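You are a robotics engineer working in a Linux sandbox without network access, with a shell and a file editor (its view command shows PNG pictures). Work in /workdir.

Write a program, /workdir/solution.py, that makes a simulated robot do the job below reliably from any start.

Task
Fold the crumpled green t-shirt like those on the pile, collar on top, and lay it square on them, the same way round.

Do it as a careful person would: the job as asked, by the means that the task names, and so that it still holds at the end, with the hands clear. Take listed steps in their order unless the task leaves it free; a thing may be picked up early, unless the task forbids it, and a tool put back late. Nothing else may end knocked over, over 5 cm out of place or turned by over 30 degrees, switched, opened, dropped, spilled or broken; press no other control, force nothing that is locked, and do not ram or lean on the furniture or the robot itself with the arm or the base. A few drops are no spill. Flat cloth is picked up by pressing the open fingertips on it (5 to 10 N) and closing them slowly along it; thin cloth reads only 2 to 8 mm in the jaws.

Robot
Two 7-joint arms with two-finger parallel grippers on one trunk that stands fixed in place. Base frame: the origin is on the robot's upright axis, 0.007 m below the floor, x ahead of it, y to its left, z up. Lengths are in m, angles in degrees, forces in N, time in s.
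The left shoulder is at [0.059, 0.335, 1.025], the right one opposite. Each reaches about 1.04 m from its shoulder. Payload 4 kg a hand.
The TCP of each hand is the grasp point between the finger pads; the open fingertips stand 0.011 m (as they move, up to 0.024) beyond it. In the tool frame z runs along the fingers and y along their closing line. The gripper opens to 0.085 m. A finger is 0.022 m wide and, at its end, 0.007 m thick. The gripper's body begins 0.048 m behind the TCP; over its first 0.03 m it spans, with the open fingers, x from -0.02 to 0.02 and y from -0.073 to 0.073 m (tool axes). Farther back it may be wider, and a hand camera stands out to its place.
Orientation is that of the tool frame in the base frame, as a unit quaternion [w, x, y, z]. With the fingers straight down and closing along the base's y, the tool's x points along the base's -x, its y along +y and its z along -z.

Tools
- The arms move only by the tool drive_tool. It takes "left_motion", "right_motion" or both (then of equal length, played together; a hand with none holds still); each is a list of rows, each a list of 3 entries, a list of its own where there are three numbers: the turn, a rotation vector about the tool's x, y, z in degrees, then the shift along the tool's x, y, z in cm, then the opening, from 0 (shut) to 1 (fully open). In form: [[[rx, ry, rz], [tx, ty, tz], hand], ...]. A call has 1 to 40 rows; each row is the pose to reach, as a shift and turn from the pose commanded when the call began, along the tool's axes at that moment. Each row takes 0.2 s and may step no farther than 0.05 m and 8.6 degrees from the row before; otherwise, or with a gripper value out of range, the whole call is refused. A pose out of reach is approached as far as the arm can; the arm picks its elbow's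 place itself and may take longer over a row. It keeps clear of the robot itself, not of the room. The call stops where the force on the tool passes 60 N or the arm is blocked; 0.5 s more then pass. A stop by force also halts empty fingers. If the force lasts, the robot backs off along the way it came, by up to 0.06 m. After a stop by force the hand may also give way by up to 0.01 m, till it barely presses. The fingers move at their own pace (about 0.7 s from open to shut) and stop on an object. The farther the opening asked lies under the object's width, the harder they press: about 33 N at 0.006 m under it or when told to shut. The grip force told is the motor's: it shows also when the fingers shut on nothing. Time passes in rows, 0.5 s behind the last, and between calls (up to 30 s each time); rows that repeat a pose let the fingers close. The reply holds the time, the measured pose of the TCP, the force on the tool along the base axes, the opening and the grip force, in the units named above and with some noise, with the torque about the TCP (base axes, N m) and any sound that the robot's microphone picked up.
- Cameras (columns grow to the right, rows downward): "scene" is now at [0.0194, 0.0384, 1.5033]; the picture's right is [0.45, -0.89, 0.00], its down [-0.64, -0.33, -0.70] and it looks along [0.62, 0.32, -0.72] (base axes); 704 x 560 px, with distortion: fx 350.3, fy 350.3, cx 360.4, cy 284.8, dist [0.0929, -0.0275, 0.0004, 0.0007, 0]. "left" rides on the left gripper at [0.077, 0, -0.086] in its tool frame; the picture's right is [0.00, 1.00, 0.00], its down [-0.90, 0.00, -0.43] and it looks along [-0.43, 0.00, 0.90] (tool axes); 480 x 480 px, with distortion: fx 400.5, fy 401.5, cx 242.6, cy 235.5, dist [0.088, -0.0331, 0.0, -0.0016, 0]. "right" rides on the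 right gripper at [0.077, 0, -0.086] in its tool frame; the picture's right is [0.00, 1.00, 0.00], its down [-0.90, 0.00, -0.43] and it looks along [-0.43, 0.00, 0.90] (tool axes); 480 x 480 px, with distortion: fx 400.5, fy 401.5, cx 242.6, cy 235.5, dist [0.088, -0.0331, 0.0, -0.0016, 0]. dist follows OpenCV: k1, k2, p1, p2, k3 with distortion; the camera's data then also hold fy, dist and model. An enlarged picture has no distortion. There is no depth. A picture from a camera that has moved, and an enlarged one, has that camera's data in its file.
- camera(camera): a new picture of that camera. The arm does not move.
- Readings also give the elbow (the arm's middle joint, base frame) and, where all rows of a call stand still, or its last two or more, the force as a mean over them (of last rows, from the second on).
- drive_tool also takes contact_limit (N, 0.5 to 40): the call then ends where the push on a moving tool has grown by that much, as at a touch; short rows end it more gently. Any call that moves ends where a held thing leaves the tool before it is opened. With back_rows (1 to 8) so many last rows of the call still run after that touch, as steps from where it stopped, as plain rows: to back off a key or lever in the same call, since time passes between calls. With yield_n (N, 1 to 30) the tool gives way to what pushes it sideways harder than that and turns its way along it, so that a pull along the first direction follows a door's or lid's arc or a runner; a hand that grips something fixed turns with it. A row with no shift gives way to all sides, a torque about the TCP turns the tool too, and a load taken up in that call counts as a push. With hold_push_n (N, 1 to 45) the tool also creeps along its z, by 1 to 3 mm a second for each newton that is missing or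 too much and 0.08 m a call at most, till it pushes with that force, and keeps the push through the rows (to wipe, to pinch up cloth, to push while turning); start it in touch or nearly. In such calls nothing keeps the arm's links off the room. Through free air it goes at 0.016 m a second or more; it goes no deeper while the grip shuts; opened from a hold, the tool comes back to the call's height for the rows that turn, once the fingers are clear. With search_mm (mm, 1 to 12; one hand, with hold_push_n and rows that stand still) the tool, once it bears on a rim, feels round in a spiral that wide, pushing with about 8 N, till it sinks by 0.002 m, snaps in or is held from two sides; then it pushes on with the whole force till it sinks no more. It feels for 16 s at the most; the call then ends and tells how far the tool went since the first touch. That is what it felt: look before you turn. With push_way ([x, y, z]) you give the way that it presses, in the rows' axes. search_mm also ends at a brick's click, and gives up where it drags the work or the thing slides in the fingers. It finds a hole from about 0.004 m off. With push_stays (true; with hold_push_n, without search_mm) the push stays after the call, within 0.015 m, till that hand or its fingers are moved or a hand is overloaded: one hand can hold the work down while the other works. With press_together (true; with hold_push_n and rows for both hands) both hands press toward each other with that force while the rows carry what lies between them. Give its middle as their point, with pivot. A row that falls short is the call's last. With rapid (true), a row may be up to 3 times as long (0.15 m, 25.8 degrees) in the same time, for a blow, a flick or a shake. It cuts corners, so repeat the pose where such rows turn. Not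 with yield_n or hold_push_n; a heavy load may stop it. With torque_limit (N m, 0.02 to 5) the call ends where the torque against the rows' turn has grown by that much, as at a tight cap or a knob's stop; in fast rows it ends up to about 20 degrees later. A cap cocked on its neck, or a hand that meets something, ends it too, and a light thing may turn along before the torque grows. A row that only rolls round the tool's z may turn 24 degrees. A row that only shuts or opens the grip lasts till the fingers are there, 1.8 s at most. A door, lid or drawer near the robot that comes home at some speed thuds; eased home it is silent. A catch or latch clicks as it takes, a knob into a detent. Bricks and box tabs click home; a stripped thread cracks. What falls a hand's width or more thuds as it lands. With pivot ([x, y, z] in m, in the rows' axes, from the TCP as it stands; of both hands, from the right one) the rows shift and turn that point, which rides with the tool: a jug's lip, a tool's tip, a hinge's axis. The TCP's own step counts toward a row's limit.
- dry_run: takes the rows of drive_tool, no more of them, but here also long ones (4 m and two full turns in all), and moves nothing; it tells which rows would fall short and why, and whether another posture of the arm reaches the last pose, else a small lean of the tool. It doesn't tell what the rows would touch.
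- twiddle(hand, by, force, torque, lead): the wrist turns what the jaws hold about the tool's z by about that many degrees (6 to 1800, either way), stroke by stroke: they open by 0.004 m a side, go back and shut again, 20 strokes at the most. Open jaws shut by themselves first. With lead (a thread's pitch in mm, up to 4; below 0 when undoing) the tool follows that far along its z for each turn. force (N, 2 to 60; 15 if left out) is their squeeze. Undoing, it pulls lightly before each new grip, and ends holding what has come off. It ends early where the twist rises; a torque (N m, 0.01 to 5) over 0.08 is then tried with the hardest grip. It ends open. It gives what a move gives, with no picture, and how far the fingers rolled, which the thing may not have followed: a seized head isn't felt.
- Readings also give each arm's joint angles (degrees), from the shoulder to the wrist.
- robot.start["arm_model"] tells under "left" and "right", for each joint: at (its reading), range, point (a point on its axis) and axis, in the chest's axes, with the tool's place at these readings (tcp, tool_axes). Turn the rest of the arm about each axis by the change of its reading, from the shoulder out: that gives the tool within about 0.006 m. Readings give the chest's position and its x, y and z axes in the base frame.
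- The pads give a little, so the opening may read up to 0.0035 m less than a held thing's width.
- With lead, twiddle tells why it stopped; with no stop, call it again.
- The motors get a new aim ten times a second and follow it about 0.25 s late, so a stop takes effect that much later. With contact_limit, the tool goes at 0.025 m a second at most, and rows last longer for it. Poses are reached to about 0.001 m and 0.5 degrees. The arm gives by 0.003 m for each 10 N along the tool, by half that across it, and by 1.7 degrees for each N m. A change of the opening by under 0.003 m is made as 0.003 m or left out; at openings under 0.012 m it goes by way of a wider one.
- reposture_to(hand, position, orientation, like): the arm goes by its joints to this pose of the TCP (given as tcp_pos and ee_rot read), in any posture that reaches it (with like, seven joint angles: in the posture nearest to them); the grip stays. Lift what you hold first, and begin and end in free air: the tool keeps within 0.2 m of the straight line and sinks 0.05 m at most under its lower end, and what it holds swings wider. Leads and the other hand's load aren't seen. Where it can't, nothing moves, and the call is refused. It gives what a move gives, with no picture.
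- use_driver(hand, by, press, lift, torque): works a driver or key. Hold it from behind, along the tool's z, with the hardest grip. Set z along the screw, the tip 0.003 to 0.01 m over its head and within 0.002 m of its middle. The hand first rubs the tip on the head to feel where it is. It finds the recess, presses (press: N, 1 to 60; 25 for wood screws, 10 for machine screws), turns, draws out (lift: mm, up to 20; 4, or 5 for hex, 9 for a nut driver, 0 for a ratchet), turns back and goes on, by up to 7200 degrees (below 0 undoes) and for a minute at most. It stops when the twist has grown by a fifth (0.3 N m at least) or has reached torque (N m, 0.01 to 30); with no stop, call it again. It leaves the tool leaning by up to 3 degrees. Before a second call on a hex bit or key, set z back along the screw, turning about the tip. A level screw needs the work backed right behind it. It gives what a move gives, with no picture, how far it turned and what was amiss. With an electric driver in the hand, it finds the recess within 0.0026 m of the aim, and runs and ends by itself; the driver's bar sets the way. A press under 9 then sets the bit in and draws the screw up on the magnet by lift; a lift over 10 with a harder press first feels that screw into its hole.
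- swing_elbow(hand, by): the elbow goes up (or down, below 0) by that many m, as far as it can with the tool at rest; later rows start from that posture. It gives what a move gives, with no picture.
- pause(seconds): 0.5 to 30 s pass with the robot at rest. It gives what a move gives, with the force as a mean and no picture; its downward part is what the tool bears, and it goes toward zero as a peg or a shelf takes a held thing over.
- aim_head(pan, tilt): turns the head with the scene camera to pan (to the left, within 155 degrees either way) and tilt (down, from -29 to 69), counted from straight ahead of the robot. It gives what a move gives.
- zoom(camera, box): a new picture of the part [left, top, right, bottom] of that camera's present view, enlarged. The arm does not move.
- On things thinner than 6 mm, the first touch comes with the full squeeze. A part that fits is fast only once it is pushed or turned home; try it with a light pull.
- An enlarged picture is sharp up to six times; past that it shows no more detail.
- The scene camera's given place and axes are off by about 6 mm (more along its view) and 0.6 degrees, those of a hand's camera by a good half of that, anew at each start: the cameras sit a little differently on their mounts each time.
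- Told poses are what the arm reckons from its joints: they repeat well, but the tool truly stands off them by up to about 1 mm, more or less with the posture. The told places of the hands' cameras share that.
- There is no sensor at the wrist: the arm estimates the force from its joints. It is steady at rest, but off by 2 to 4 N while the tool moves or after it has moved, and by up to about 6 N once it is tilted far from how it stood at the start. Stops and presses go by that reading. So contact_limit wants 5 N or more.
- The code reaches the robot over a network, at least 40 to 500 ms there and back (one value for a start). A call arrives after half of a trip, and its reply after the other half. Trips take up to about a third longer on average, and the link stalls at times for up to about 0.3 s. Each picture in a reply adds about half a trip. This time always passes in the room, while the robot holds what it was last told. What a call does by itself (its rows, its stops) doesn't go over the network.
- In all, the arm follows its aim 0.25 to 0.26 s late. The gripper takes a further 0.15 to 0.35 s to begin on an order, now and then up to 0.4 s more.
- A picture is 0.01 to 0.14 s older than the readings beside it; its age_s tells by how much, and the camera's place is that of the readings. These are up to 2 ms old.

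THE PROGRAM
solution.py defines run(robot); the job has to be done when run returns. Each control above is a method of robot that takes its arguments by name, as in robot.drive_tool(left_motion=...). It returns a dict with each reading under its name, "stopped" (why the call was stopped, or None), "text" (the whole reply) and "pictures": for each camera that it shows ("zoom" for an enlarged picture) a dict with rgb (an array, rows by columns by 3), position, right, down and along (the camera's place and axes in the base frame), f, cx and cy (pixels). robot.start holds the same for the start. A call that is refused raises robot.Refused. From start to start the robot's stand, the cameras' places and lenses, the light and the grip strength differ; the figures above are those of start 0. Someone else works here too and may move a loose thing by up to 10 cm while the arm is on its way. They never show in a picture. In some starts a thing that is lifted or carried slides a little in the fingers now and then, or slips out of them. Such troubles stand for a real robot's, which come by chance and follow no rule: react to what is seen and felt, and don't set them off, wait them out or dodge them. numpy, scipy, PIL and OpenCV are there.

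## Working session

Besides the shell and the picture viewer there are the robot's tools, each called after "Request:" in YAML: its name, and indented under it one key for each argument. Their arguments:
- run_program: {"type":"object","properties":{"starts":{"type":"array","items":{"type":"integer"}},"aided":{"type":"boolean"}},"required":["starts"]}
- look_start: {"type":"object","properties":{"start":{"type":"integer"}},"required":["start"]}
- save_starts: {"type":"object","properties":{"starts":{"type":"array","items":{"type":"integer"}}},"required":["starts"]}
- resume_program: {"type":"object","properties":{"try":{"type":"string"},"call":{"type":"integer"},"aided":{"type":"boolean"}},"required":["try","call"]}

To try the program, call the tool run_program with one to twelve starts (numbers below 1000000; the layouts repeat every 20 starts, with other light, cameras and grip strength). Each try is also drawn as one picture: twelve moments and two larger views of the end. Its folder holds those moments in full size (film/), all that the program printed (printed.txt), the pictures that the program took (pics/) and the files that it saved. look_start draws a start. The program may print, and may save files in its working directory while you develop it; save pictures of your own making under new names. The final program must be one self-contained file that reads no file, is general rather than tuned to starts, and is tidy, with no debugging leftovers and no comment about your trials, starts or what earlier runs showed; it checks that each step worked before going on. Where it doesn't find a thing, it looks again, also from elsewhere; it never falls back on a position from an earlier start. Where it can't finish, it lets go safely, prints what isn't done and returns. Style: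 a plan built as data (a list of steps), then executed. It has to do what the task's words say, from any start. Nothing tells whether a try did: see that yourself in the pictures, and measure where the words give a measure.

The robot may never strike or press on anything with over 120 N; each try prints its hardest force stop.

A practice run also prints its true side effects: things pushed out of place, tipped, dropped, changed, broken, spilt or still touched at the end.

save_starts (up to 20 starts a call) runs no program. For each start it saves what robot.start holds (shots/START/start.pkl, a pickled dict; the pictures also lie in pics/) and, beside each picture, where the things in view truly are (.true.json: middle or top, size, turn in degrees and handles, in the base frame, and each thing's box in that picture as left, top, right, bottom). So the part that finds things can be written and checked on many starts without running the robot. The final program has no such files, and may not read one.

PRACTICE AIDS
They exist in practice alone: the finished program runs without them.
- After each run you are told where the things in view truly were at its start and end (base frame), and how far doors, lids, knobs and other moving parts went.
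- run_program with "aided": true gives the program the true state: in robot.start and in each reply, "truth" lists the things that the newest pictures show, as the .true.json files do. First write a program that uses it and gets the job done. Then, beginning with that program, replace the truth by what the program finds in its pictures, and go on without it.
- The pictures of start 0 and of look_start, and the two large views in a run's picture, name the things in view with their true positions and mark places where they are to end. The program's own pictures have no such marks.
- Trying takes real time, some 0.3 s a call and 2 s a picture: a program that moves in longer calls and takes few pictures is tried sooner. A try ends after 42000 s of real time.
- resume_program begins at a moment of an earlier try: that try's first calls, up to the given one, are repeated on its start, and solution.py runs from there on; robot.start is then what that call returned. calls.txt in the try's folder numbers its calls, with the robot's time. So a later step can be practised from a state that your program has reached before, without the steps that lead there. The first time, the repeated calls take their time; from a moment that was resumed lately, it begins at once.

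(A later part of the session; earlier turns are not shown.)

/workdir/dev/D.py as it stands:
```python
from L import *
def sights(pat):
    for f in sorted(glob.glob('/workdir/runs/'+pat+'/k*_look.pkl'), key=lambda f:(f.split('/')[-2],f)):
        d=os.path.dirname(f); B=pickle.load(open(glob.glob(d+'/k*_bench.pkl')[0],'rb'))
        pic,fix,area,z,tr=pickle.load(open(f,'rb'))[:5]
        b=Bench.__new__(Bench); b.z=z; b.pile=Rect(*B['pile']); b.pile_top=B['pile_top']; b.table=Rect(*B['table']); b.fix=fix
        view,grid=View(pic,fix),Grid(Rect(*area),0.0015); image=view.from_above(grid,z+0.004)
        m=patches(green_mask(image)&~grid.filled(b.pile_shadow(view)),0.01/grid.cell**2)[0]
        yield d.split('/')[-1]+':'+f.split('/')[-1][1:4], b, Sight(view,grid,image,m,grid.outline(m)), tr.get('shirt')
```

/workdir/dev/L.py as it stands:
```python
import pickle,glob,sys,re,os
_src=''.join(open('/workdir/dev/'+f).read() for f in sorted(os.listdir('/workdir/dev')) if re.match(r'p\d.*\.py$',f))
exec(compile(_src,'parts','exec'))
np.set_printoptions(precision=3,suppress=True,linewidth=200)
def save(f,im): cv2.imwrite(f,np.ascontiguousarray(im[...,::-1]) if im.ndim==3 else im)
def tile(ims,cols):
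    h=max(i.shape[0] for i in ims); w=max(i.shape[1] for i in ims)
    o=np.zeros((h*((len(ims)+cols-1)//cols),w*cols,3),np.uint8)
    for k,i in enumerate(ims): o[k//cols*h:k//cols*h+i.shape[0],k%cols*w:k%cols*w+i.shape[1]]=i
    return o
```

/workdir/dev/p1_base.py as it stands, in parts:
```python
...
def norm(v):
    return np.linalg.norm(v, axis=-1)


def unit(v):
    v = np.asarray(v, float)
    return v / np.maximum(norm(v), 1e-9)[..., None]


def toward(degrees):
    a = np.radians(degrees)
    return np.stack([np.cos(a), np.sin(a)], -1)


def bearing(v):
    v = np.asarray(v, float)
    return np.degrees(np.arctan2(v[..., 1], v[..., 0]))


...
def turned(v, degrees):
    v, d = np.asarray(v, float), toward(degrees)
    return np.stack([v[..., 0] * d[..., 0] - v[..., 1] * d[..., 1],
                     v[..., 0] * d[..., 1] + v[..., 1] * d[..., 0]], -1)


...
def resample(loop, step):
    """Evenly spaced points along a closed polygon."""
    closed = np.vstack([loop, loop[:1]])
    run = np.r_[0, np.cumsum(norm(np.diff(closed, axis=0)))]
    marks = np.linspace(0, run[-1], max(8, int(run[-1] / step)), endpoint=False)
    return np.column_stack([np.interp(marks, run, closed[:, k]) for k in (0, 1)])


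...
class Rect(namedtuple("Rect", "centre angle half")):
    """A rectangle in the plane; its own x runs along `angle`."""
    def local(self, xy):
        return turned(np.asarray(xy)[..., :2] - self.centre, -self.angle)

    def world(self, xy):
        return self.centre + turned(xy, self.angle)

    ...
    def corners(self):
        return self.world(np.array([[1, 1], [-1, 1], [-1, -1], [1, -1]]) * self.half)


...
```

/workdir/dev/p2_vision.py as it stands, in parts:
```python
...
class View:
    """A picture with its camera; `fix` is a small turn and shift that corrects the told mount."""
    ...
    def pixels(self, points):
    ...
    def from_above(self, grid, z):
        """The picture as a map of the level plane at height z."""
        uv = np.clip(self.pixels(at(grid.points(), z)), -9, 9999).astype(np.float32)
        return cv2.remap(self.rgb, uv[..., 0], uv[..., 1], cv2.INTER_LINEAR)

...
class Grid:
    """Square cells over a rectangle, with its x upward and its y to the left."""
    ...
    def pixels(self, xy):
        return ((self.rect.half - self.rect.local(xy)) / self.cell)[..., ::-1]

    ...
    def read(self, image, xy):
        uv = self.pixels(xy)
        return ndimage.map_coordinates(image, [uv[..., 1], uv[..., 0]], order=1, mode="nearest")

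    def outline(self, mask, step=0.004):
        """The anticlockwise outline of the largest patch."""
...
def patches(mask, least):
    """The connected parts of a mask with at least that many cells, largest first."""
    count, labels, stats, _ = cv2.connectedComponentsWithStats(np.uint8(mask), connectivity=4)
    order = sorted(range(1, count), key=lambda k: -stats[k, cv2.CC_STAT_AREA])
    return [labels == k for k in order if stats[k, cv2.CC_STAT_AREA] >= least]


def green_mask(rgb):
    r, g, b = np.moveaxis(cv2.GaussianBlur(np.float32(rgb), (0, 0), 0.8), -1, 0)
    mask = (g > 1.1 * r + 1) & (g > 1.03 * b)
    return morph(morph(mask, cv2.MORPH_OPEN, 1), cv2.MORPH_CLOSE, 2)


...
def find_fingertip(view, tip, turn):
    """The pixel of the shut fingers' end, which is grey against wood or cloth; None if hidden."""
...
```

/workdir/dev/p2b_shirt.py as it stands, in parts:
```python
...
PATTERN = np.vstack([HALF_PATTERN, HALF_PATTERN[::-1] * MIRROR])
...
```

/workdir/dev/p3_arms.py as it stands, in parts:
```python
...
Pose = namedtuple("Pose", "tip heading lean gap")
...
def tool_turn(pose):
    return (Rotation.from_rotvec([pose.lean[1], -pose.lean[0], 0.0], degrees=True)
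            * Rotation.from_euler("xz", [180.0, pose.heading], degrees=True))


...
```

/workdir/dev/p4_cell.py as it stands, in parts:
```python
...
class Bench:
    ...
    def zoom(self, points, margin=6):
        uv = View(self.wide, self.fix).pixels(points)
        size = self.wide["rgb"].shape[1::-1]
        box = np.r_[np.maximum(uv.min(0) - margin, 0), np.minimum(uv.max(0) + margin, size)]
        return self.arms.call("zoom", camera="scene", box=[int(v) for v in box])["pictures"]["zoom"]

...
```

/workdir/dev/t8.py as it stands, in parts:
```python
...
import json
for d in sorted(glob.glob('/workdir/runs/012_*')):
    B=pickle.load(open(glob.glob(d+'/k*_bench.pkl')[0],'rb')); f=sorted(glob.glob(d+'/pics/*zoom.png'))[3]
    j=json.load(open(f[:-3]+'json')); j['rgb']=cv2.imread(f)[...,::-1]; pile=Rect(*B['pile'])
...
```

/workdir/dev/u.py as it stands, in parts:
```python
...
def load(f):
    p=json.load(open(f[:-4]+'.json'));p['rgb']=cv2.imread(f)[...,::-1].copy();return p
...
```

```bash
cd /workdir/dev; python3 - <<'E'
import json,glob
for n in (14,10):
  for f in glob.glob(f'/workdir/shots/{n}/pics/*.true.json'):
    for t in json.load(open(f))['things']:
        if 'folded' in t['name']: print(n,t)
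E
grep -h ^survey ../runs/012_start{14,10,13,0,7}/log.txt | cut -c1-150
cat > t9.py <<'E'
from D import *
import json
ims=[]
for d in sorted(glob.glob('/workdir/runs/012_*')):
    B=pickle.load(open(glob.glob(d+'/k*_bench.pkl')[0],'rb')); f=sorted(glob.glob(d+'/pics/*zoom.png'))[3]
    j=json.load(open(f[:-3]+'json')); j['rgb']=cv2.imread(f)[...,::-1]; pile=Rect(*B['pile'])
    view=View(j,B['fix'])
    g=Grid(pile._replace(half=np.array([.18,.16])),.001); im=view.from_above(g,B['pile_top']); m=patches(green_mask(im),100)[0]
    for p in resample(pile.corners(),.01): cv2.circle(im,tuple(int(v) for v in g.pixels(p)),1,(255,255,255),-1)
    for p in g.outline(m): cv2.circle(im,tuple(int(v) for v in g.pixels(p)),0,(255,0,0),-1)
    cv2.putText(im,d[-7:],(5,20),0,.6,(255,255,0),1); ims.append(im)
save('/tmp/m.jpg',tile(ims,6))
E
python3 t9.py
```

```text
14 {'name': 'folded green t-shirt', 'centre': [0.692, -0.442, 0.781], 'size': [0.189, 0.229, 0.021], 'yaw': -88.0, 'tilt': 0, 'foot_top_z': [0.77, 0.791], 'box': [421, 224, 485, 270]}
14 {'name': 'folded green t-shirt', 'centre': [0.702, -0.45, 0.759], 'size': [0.189, 0.229, 0.021], 'yaw': -91.0, 'tilt': 0, 'foot_top_z': [0.747, 0.772], 'box': [421, 234, 483, 272]}
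14 {'name': 'folded green t-shirt', 'centre': [0.692, -0.442, 0.781], 'size': [0.189, 0.229, 0.021], 'yaw': -88.0, 'tilt': 0, 'foot_top_z': [0.77, 0.791], 'box': [22, 255, 204, 413]}
14 {'name': 'folded green t-shirt', 'centre': [0.702, -0.45, 0.759], 'size': [0.189, 0.229, 0.021], 'yaw': -91.0, 'tilt': 0, 'foot_top_z': [0.747, 0.772], 'box': [33, 251, 192, 319]}
14 {'name': 'folded green t-shirt', 'centre': [0.692, -0.442, 0.781], 'size': [0.189, 0.229, 0.021], 'yaw': -88.0, 'tilt': 0, 'foot_top_z': [0.77, 0.791]}
14 {'name': 'folded green t-shirt', 'centre': [0.702, -0.45, 0.759], 'size': [0.189, 0.229, 0.021], 'yaw': -91.0, 'tilt': 0, 'foot_top_z': [0.747, 0.772]}
10 {'name': 'folded green t-shirt', 'centre': [0.655, -0.688, 0.779], 'size': [0.189, 0.229, 0.021], 'yaw': -91.0, 'tilt': 0, 'foot_top_z': [0.768, 0.789], 'box': [421, 228, 496, 276]}
10 {'name': 'folded green t-shirt', 'centre': [0.665, -0.697, 0.757], 'size': [0.189, 0.229, 0.021], 'yaw': -94.0, 'tilt': 0, 'foot_top_z': [0.745, 0.77], 'box': [421, 242, 494, 279]}
10 {'name': 'folded green t-shirt', 'centre': [0.655, -0.688, 0.779], 'size': [0.189, 0.229, 0.021], 'yaw': -91.0, 'tilt': 0, 'foot_top_z': [0.768, 0.789], 'box': [29, 239, 201, 396]}
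10 {'name': 'folded green t-shirt', 'centre': [0.665, -0.697, 0.757], 'size': [0.189, 0.229, 0.021], 'yaw': -94.0, 'tilt': 0, 'foot_top_z': [0.745, 0.77], 'box': [41, 235, 192, 282]}
10 {'name': 'folded green t-shirt', 'centre': [0.655, -0.688, 0.779], 'size': [0.189, 0.229, 0.021], 'yaw': -91.0, 'tilt': 0, 'foot_top_z': [0.768, 0.789]}
10 {'name': 'folded green t-shirt', 'centre': [0.665, -0.697, 0.757], 'size': [0.189, 0.229, 0.021], 'yaw': -94.0, 'tilt': 0, 'foot_top_z': [0.745, 0.77]}
survey 0.7493826803193866 0.7892510645927124 Rect(centre=array([ 0.696, -0.453]), angle=0.6364399688060018, half=array([0.113, 0.092])) Rect(centre=ar
survey 0.747318971583858 0.7854 Rect(centre=array([ 0.656, -0.696]), angle=-2.595904857993105, half=array([0.111, 0.093])) Rect(centre=array([ 0.779, 
survey 0.7423471856682337 0.7828780587032643 Rect(centre=array([ 0.707, -0.641]), angle=2.809662388334317, half=array([0.111, 0.092])) Rect(centre=arr
survey 0.7469627967477277 0.7864432568422929 Rect(centre=array([1.005, 0.013]), angle=45.481172458748006, half=array([0.122, 0.103])) Rect(centre=arra
survey 0.7325256149296877 0.7709651895821975 Rect(centre=array([ 1.044, -0.161]), angle=38.71156721322791, half=array([0.115, 0.097])) Rect(centre=arr
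```

View /tmp/m.jpg

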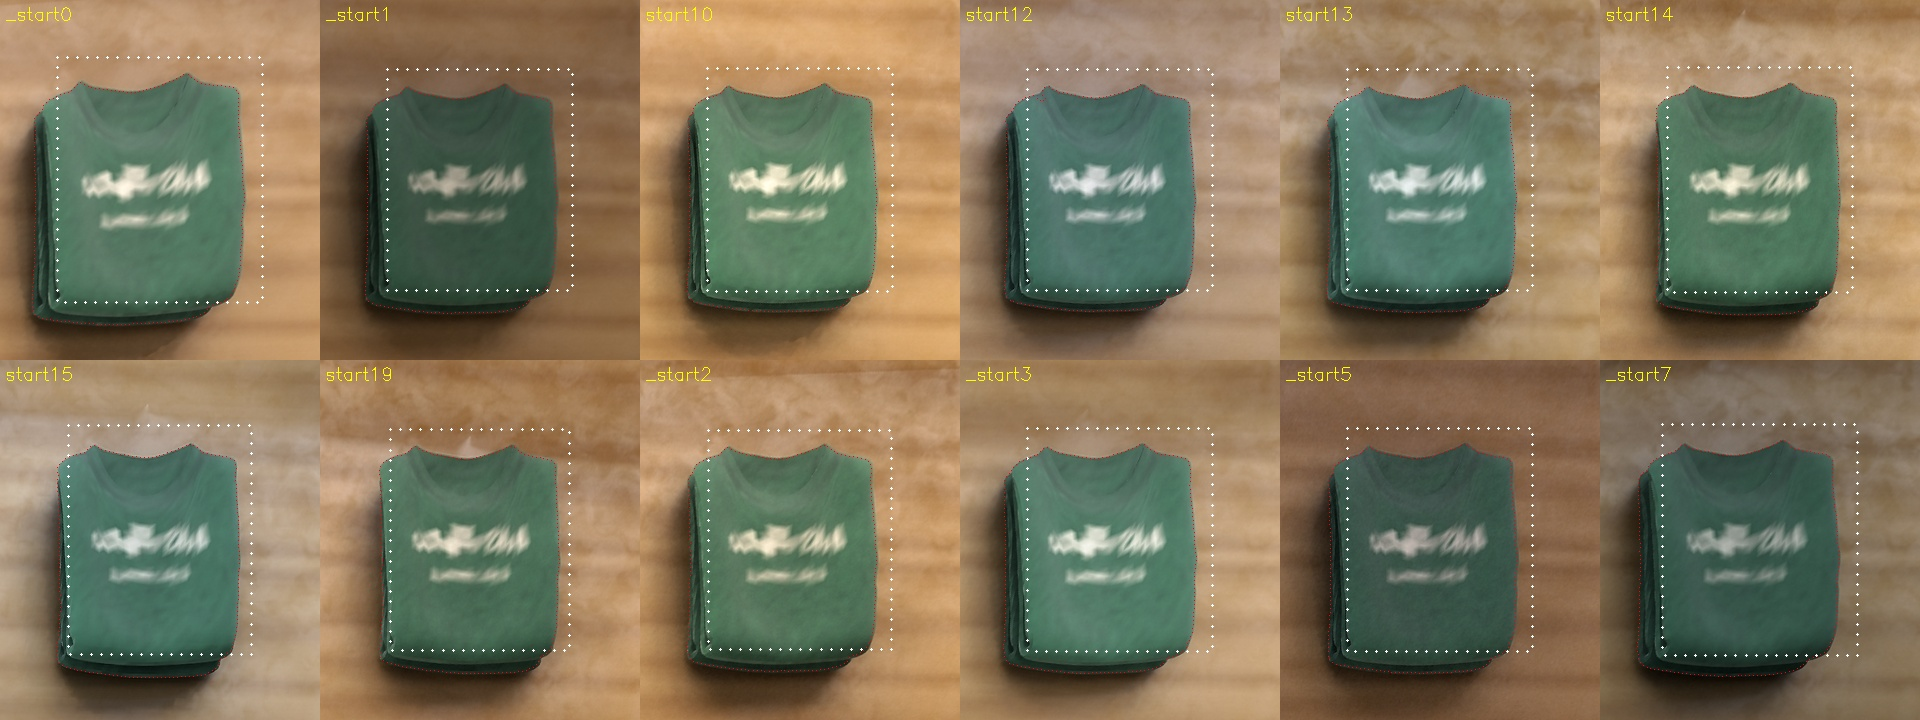

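```bash
cd /workdir/dev; cat > t10.py <<'E'
from D import *
import json
ims=[]
for d in sorted(glob.glob('/workdir/runs/012_*')):
    B=pickle.load(open(glob.glob(d+'/k*_bench.pkl')[0],'rb'))
    L=open(d+'/log.txt').read().split('\n'); tips=[]
    for i,l in enumerate(L):
        m=re.match(r"\s+([lr]) \[([^\]]*)\] hd (\S+) ln (\S+)",l)
        if m: last=m
        if re.match(r'#\d+ t=\d+ zoom',l) and len(tips)<3: tips.append(last)
    out=[]
    for f,m in zip(sorted(glob.glob(d+'/pics/*zoom.png')),tips):
        j=json.load(open(f[:-3]+'json')); j['rgb']=np.ascontiguousarray(cv2.imread(f)[...,::-1]); v=View(j)
        pose=Pose(np.array(m[2].split(),float),float(m[3]),float(m[4])*toward(float(m[3])),0)
        px=find_fingertip(v,pose.tip,tool_turn(pose)); e=v.pixels(pose.tip); im=j['rgb'].copy()
        cv2.circle(im,tuple(int(x) for x in e),4,(0,0,255),-1)
        if px is not None: cv2.circle(im,tuple(int(x) for x in px),4,(255,0,0),-1); out.append(np.round(np.degrees((px-e)/j['f']),2))
        im=cv2.getRectSubPix(im,(300,300),tuple(e)); im=cv2.resize(im,(210,210)); cv2.putText(im,d[-7:],(5,20),0,.6,(255,255,0),1); ims.append(im)
    print(d[-7:],out,np.degrees(B['fix'][:3]),B['fix'][3:])
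save('/tmp/m.jpg',tile(ims,9))
E
python3 t10.py
```

```text
_start0 [array([ 0.21, -0.36]), array([ 0.23, -0.26]), array([-1.92,  0.8 ])] [-0.62  -2.237 -0.8  ] [-0.057 -0.     0.006]
_start1 [array([-0.3 , -0.72]), array([-0.33, -0.53]), array([-0.6 , -0.03])] [-0.731  0.532  0.172] [-0.007  0.005  0.002]
start10 [array([ 0.11, -0.56]), array([ 0.03, -0.42]), array([-0.06, -0.28])] [-0.098  0.332  0.166] [-0.004  0.003  0.002]
start12 [array([-0.22,  0.6 ]), array([-0.06,  0.75])] [ 0.203 -0.442  0.03 ] [ 0.005  0.002 -0.001]
start13 [array([ 0.28, -0.33]), array([ 0.05, -0.49]), array([-0.03, -0.46])] [ 0.323  0.199 -0.138] [-0.003  0.002  0.002]
start14 [array([-0.68, -0.48]), array([-0.62, -0.51]), array([-0.92, -0.17])] [-0.628  0.312 -0.32 ] [-0.005  0.001  0.002]
start15 [array([-0.88,  0.26]), array([-0.52,  0.18]), array([-0.54,  0.16])] [-0.242 -0.177 -0.539] [ 0.007 -0.001 -0.006]
start19 [array([0.03, 0.59]), array([0.24, 0.48]), array([0.48, 0.75])] [ 0.047 -0.365  0.193] [ 0.009  0.    -0.003]
_start2 [array([0.09, 0.63]), array([0.61, 0.12]), array([0.58, 0.03])] [ 0.303 -0.332 -0.196] [ 0.013 -0.002 -0.011]
_start3 [array([-0.7 , -0.42]), array([-0.8 , -0.64])] [-0.372  0.1   -0.576] [-0.    -0.004  0.   ]
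_start5 [array([-0.64, -0.55]), array([-0.53, -0.33]), array([-0.61, -0.17])] [-0.546  0.436 -0.   ] [-0.002 -0.001 -0.001]
_start7 [array([-0.14, -0.64]), array([ 0.27, -0.58]), array([-1.18, -0.51])] [-0.277  0.143 -0.574] [-0.012  0.003  0.001]
```

View /tmp/m.jpg

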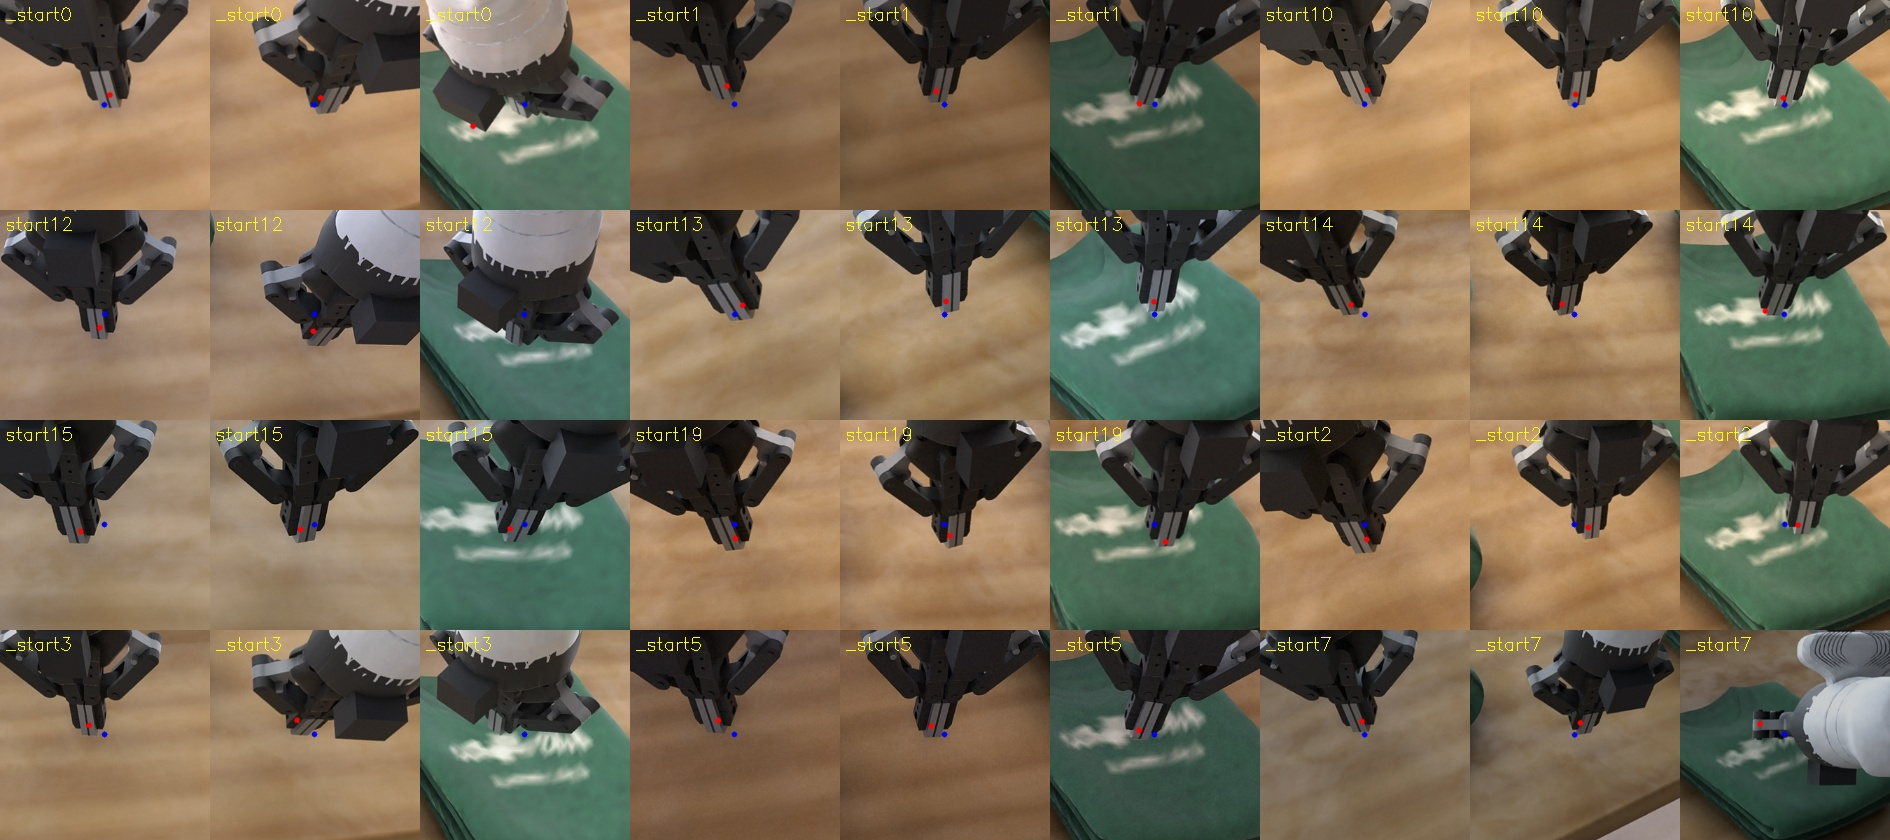

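```bash
cd /workdir/dev; cat > t11.py <<'E'
from D import *
P={'012_start14':('048','057',[[.658,.156],[.647,-.127]]),'012_start1':('057','066',[[.595,-.053],[.853,-.164]]),'012_start10':('057','066',[[.581,-.068],[.843,-.166]]),'012_start5':('062','072',[[.694,.104],[.643,-.172]])}
ims=[]
for d,(a,c,p) in P.items():
    for n,b,s,t in sights(d):
        k=np.array(t['own_corners'])[:,:2]; nk=np.array(t['neck'][:2])
        if n.endswith(a):
            ax=turned(unit(k[0]-k[1]),90.); ax*=np.sign(ax@(nk-k[0])); f=Rect(k[:2].mean(0),bearing(ax),None)
            own=f.local(s.outline)
            print(n,'pinch',f.local(np.array(p)).ravel(),'neck',f.local(nk),'tips',f.local(k[2:]).ravel(),'hemw %.3f'%norm(k[0]-k[1]),'hem outline',np.array([own[np.abs(own[:,1]-y)<.01,0].min() for y in (-.12,-.06,0,.06,.12)]))
        if n.endswith(c):
            ax=turned(unit(k[0]-k[1]),90.); ax*=np.sign(ax@(nk-s.outline.mean(0))); f=Rect(nk+.021*ax,bearing(ax),None); own=f.local(s.outline)
            print(n,'hem',f.local(k[:2]).ravel(),'fold',np.array([own[np.abs(own[:,1]-y)<.01,0].min() for y in (-.12,-.06,0,.06,.12)]),'top',np.array([own[np.abs(own[:,1]-y)<.008,0].max() for y in (-.12,-.054,0,.054,.12)]), 'view',bearing(f.local(s.view.eye)))
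            g=Grid(Rect(f.world([-.11,0]),f.angle,np.array([.16,.28])),.0006); im=s.view.from_above(g,b.z+.004)
            for q in list(k)+[nk]: cv2.circle(im,tuple(int(v) for v in g.pixels(q)),4,(255,0,0),-1)
            for q in resample(f.world(PATTERN),.012): cv2.circle(im,tuple(int(v) for v in g.pixels(q)),1,(255,255,255),-1)
            ims.append(im)
save('/tmp/m.jpg',tile(ims,2))
E
python3 t11.py
```

```text
012_start14:048 pinch [ 0.2   -0.128  0.19   0.155] neck [ 0.203 -0.005] tips [ 0.324 -0.208  0.244  0.242] hemw 0.290 hem outline [-0.004 -0.006 -0.008 -0.01  -0.011]
012_start14:057 hem [-0.071  0.163 -0.071 -0.144] fold [-0.237 -0.24  -0.241 -0.253 -0.26 ] top [-0.032 -0.005 -0.018 -0.014 -0.055] view -45.64935251669088Traceback (most recent call last):
  File "/workdir/dev/t11.py", line 10, in <module>
    print(n,'pinch',f.local(np.array(p)).ravel(),'neck',f.local(nk),'tips',f.local(k[2:]).ravel(),'hemw %.3f'%norm(k[0]-k[1]),'hem outline',np.array([own[np.abs(own[:,1]-y)<.01,0].min() for y in (-.12,-.06,0,.06,.12)]))
                                                                                                                                                      ~~~~~~~~~~~~~~~~~~~~~~~~~~~~~~~~~^^
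    return umr_minimum(a, axis, None, out, keepdims, initial, where)
ValueError: zero-size array to reduction operation minimum which has no identity
```

View /tmp/m.jpg

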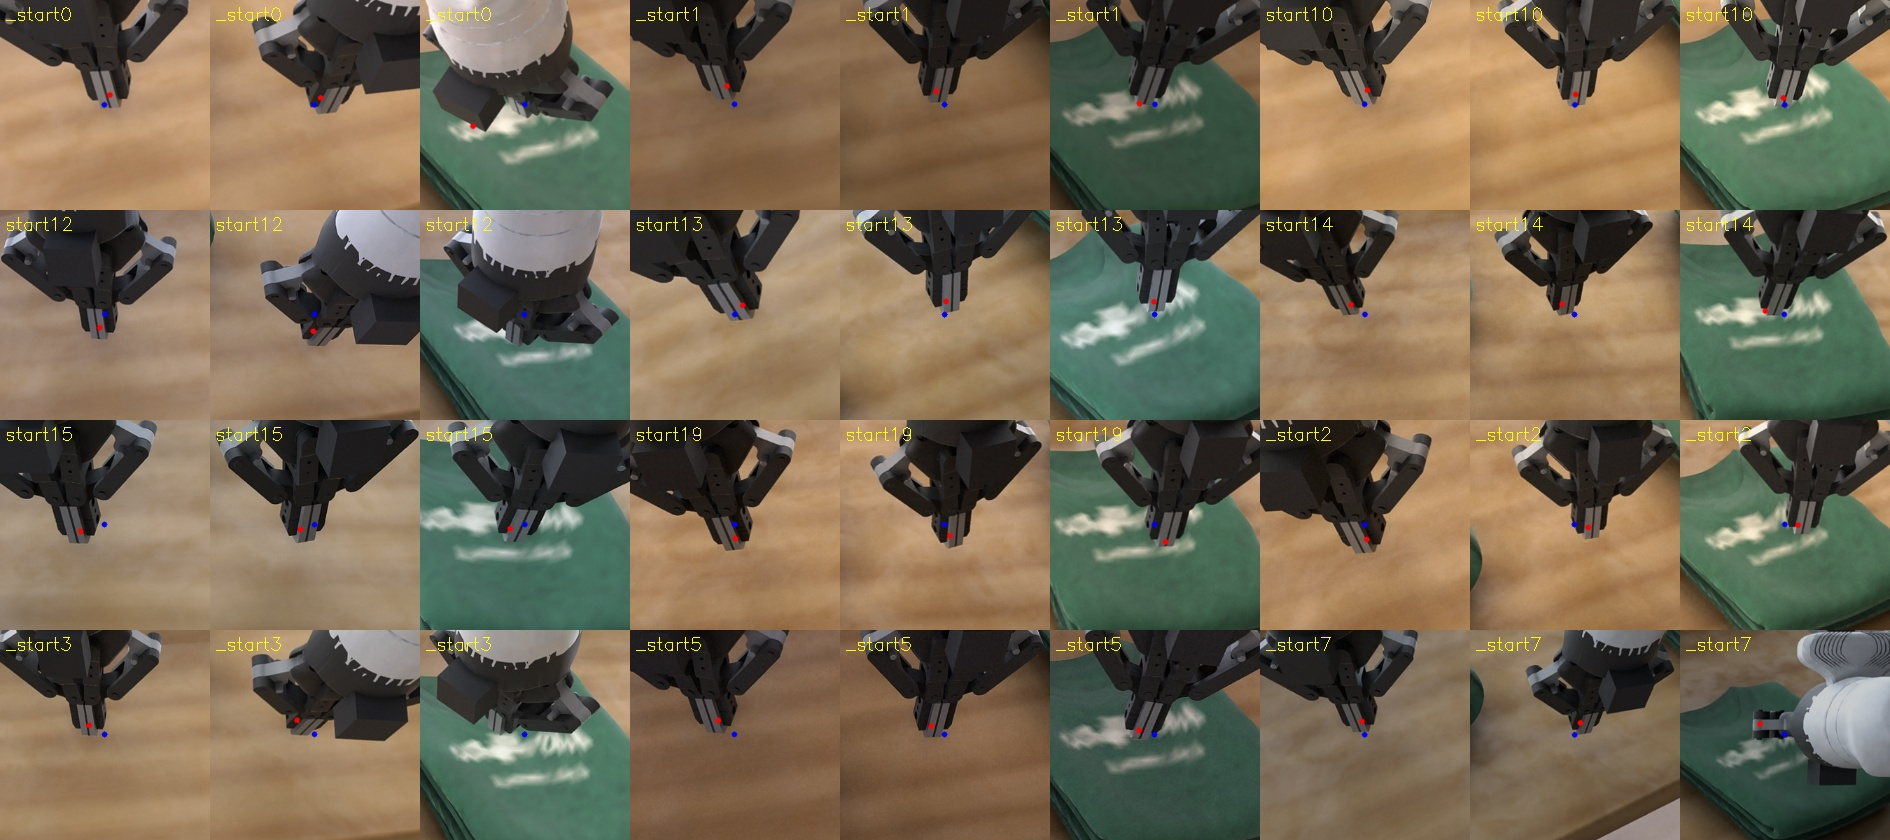

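```bash
cd /workdir/dev; ls -la; cat b.sh; cat ft.sh; wc -l p*.py e7.py dbg.py fake.py; cat p1_base.py
```

```text
total 236
drwxr-xr-x 2 agent agent  4096 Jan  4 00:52 .
drwxr-xr-x 7 agent agent  4096 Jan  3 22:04 ..
-rw-r--r-- 1 agent agent   713 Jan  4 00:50 D.py
-rw-r--r-- 1 agent agent   591 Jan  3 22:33 L.py
-rw-r--r-- 1 agent agent    61 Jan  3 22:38 b.sh
-rw-r--r-- 1 agent agent  2354 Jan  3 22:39 dbg.py
-rw-r--r-- 1 agent agent  1065 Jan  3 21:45 e1.py
-rw-r--r-- 1 agent agent  2825 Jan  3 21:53 e2.py
-rw-r--r-- 1 agent agent  2725 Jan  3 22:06 e3.py
-rw-r--r-- 1 agent agent  4237 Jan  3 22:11 e4.py
-rw-r--r-- 1 agent agent 12754 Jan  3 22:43 e5.py
-rw-r--r-- 1 agent agent  1961 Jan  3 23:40 e6.py
-rw-r--r-- 1 agent agent 17103 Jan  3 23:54 e7.py
-rw-r--r-- 1 agent agent  5080 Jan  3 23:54 fake.py
-rw-r--r-- 1 agent agent   450 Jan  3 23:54 ft.sh
-rw-r--r-- 1 agent agent   800 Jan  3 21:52 lay.py
-rw-r--r-- 1 agent agent  4851 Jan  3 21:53 lib0.py
-rw-r--r-- 1 agent agent   777 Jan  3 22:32 mont.py
-rw-r--r-- 1 agent agent 17771 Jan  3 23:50 old_p4_008.txt
-rw-r--r-- 1 agent agent  2944 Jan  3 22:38 p1_base.py
-rw-r--r-- 1 agent agent  9082 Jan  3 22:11 p2_vision.py
-rw-r--r-- 1 agent agent  5264 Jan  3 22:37 p2b_shirt.py
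-rw-r--r-- 1 agent agent 11505 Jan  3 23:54 p3_arms.py
-rw-r--r-- 1 agent agent 19852 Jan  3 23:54 p4_cell.py
-rw-r--r-- 1 agent agent   580 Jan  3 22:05 t1.py
-rw-r--r-- 1 agent agent  1203 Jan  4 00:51 t10.py
-rw-r--r-- 1 agent agent  1599 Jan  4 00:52 t11.py
-rw-r--r-- 1 agent agent  1368 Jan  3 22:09 t2.py
-rw-r--r-- 1 agent agent   630 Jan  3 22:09 t3.py
-rw-r--r-- 1 agent agent  1018 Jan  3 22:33 t4.py
-rw-r--r-- 1 agent agent  1135 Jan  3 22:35 t5.py
-rw-r--r-- 1 agent agent   525 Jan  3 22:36 t6.py
-rw-r--r-- 1 agent agent   798 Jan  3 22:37 t7.py
-rw-r--r-- 1 agent agent  1661 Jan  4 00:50 t8.py
-rw-r--r-- 1 agent agent   745 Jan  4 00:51 t9.py
-rw-r--r-- 1 agent agent   961 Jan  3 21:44 u.py
cd /workdir/dev; cat p[0-9]*.py dbg.py "$@" > ../solution.py
for F in 0 1; do FLIP=$F python fake.py "$@" > /tmp/ft$F.txt & done; wait
for F in 0 1; do cat /tmp/ft$F.txt | tr '\n' ' '; echo; for n in "$@"; do echo -n "$n: "; grep '^plan\|^hold\|^no plan\|^SETB' /tmp/fake${F}_start$n/log.txt | awk '$1=="hold"{printf "<%s ",$2;next}$1=="no"{printf "NO-%s ",$4;next}$1=="SETBACK"{printf "SB ";next}$2=="time"{printf "| ",$3;next}{printf "%s c%s sk%d g%s ",$2,$4,$6,$NF}' | cut -c1-200; echo; done | grep .; done
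  102 p1_base.py
  188 p2_vision.py
   88 p2b_shirt.py
  237 p3_arms.py
  348 p4_cell.py
  267 e7.py
   40 dbg.py
   69 fake.py
 1339 total
"""Spread a crumpled t-shirt, fold it to the size of the pile beside it and lay it on that pile."""

from collections import namedtuple
from functools import lru_cache

import cv2
import numpy as np
from scipy import ndimage, optimize
from scipy.spatial import cKDTree
from scipy.spatial.transform import Rotation

HANDS = ("left", "right")
OTHER = {"left": "right", "right": "left"}
SIDE = {"left": 1.0, "right": -1.0}
UP = np.array([0.0, 0.0, 1.0])


class Setback(Exception):
    """A step did not work; the job can be taken up again from what is then seen."""


class GiveUp(Exception):
    """The job cannot be finished."""


# ---------------------------------------------------------------- plane geometry

def norm(v):
    return np.linalg.norm(v, axis=-1)


def unit(v):
    v = np.asarray(v, float)
    return v / np.maximum(norm(v), 1e-9)[..., None]


def toward(degrees):
    a = np.radians(degrees)
    return np.stack([np.cos(a), np.sin(a)], -1)


def bearing(v):
    v = np.asarray(v, float)
    return np.degrees(np.arctan2(v[..., 1], v[..., 0]))


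def wrap(degrees, period=360.0):
    return (degrees + period / 2) % period - period / 2


def turned(v, degrees):
    v, d = np.asarray(v, float), toward(degrees)
    return np.stack([v[..., 0] * d[..., 0] - v[..., 1] * d[..., 1],
                     v[..., 0] * d[..., 1] + v[..., 1] * d[..., 0]], -1)


def at(xy, z):
    xy = np.asarray(xy, float)[..., :2]
    return np.concatenate([xy, np.broadcast_to(z, xy.shape[:-1])[..., None]], -1)


def resample(loop, step):
    """Evenly spaced points along a closed polygon."""
    closed = np.vstack([loop, loop[:1]])
    run = np.r_[0, np.cumsum(norm(np.diff(closed, axis=0)))]
    marks = np.linspace(0, run[-1], max(8, int(run[-1] / step)), endpoint=False)
    return np.column_stack([np.interp(marks, run, closed[:, k]) for k in (0, 1)])


def signed_area(loop):
    ahead = np.roll(loop, -1, 0)
    return 0.5 * float(np.sum(loop[:, 0] * ahead[:, 1] - loop[:, 1] * ahead[:, 0]))


def normals(loop, reach=1):
    """Outward normals of an anticlockwise loop."""
    return turned(unit(np.roll(loop, -reach, 0) - np.roll(loop, reach, 0)), -90.0)


class Rect(namedtuple("Rect", "centre angle half")):
    """A rectangle in the plane; its own x runs along `angle`."""

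    def local(self, xy):
        return turned(np.asarray(xy)[..., :2] - self.centre, -self.angle)

    def world(self, xy):
        return self.centre + turned(xy, self.angle)

    def depth(self, xy):
        """How far points lie inside (negative outside)."""
        over = np.abs(self.local(xy)) - self.half
        return -(norm(np.maximum(over, 0)) + np.minimum(over.max(-1), 0))

    def corners(self):
        return self.world(np.array([[1, 1], [-1, 1], [-1, -1], [1, -1]]) * self.half)


def bounding_rect(points):
    centre, size, angle = cv2.minAreaRect(np.float32(points))
    return Rect(np.array(centre), float(angle), np.array(size) / 2)
```

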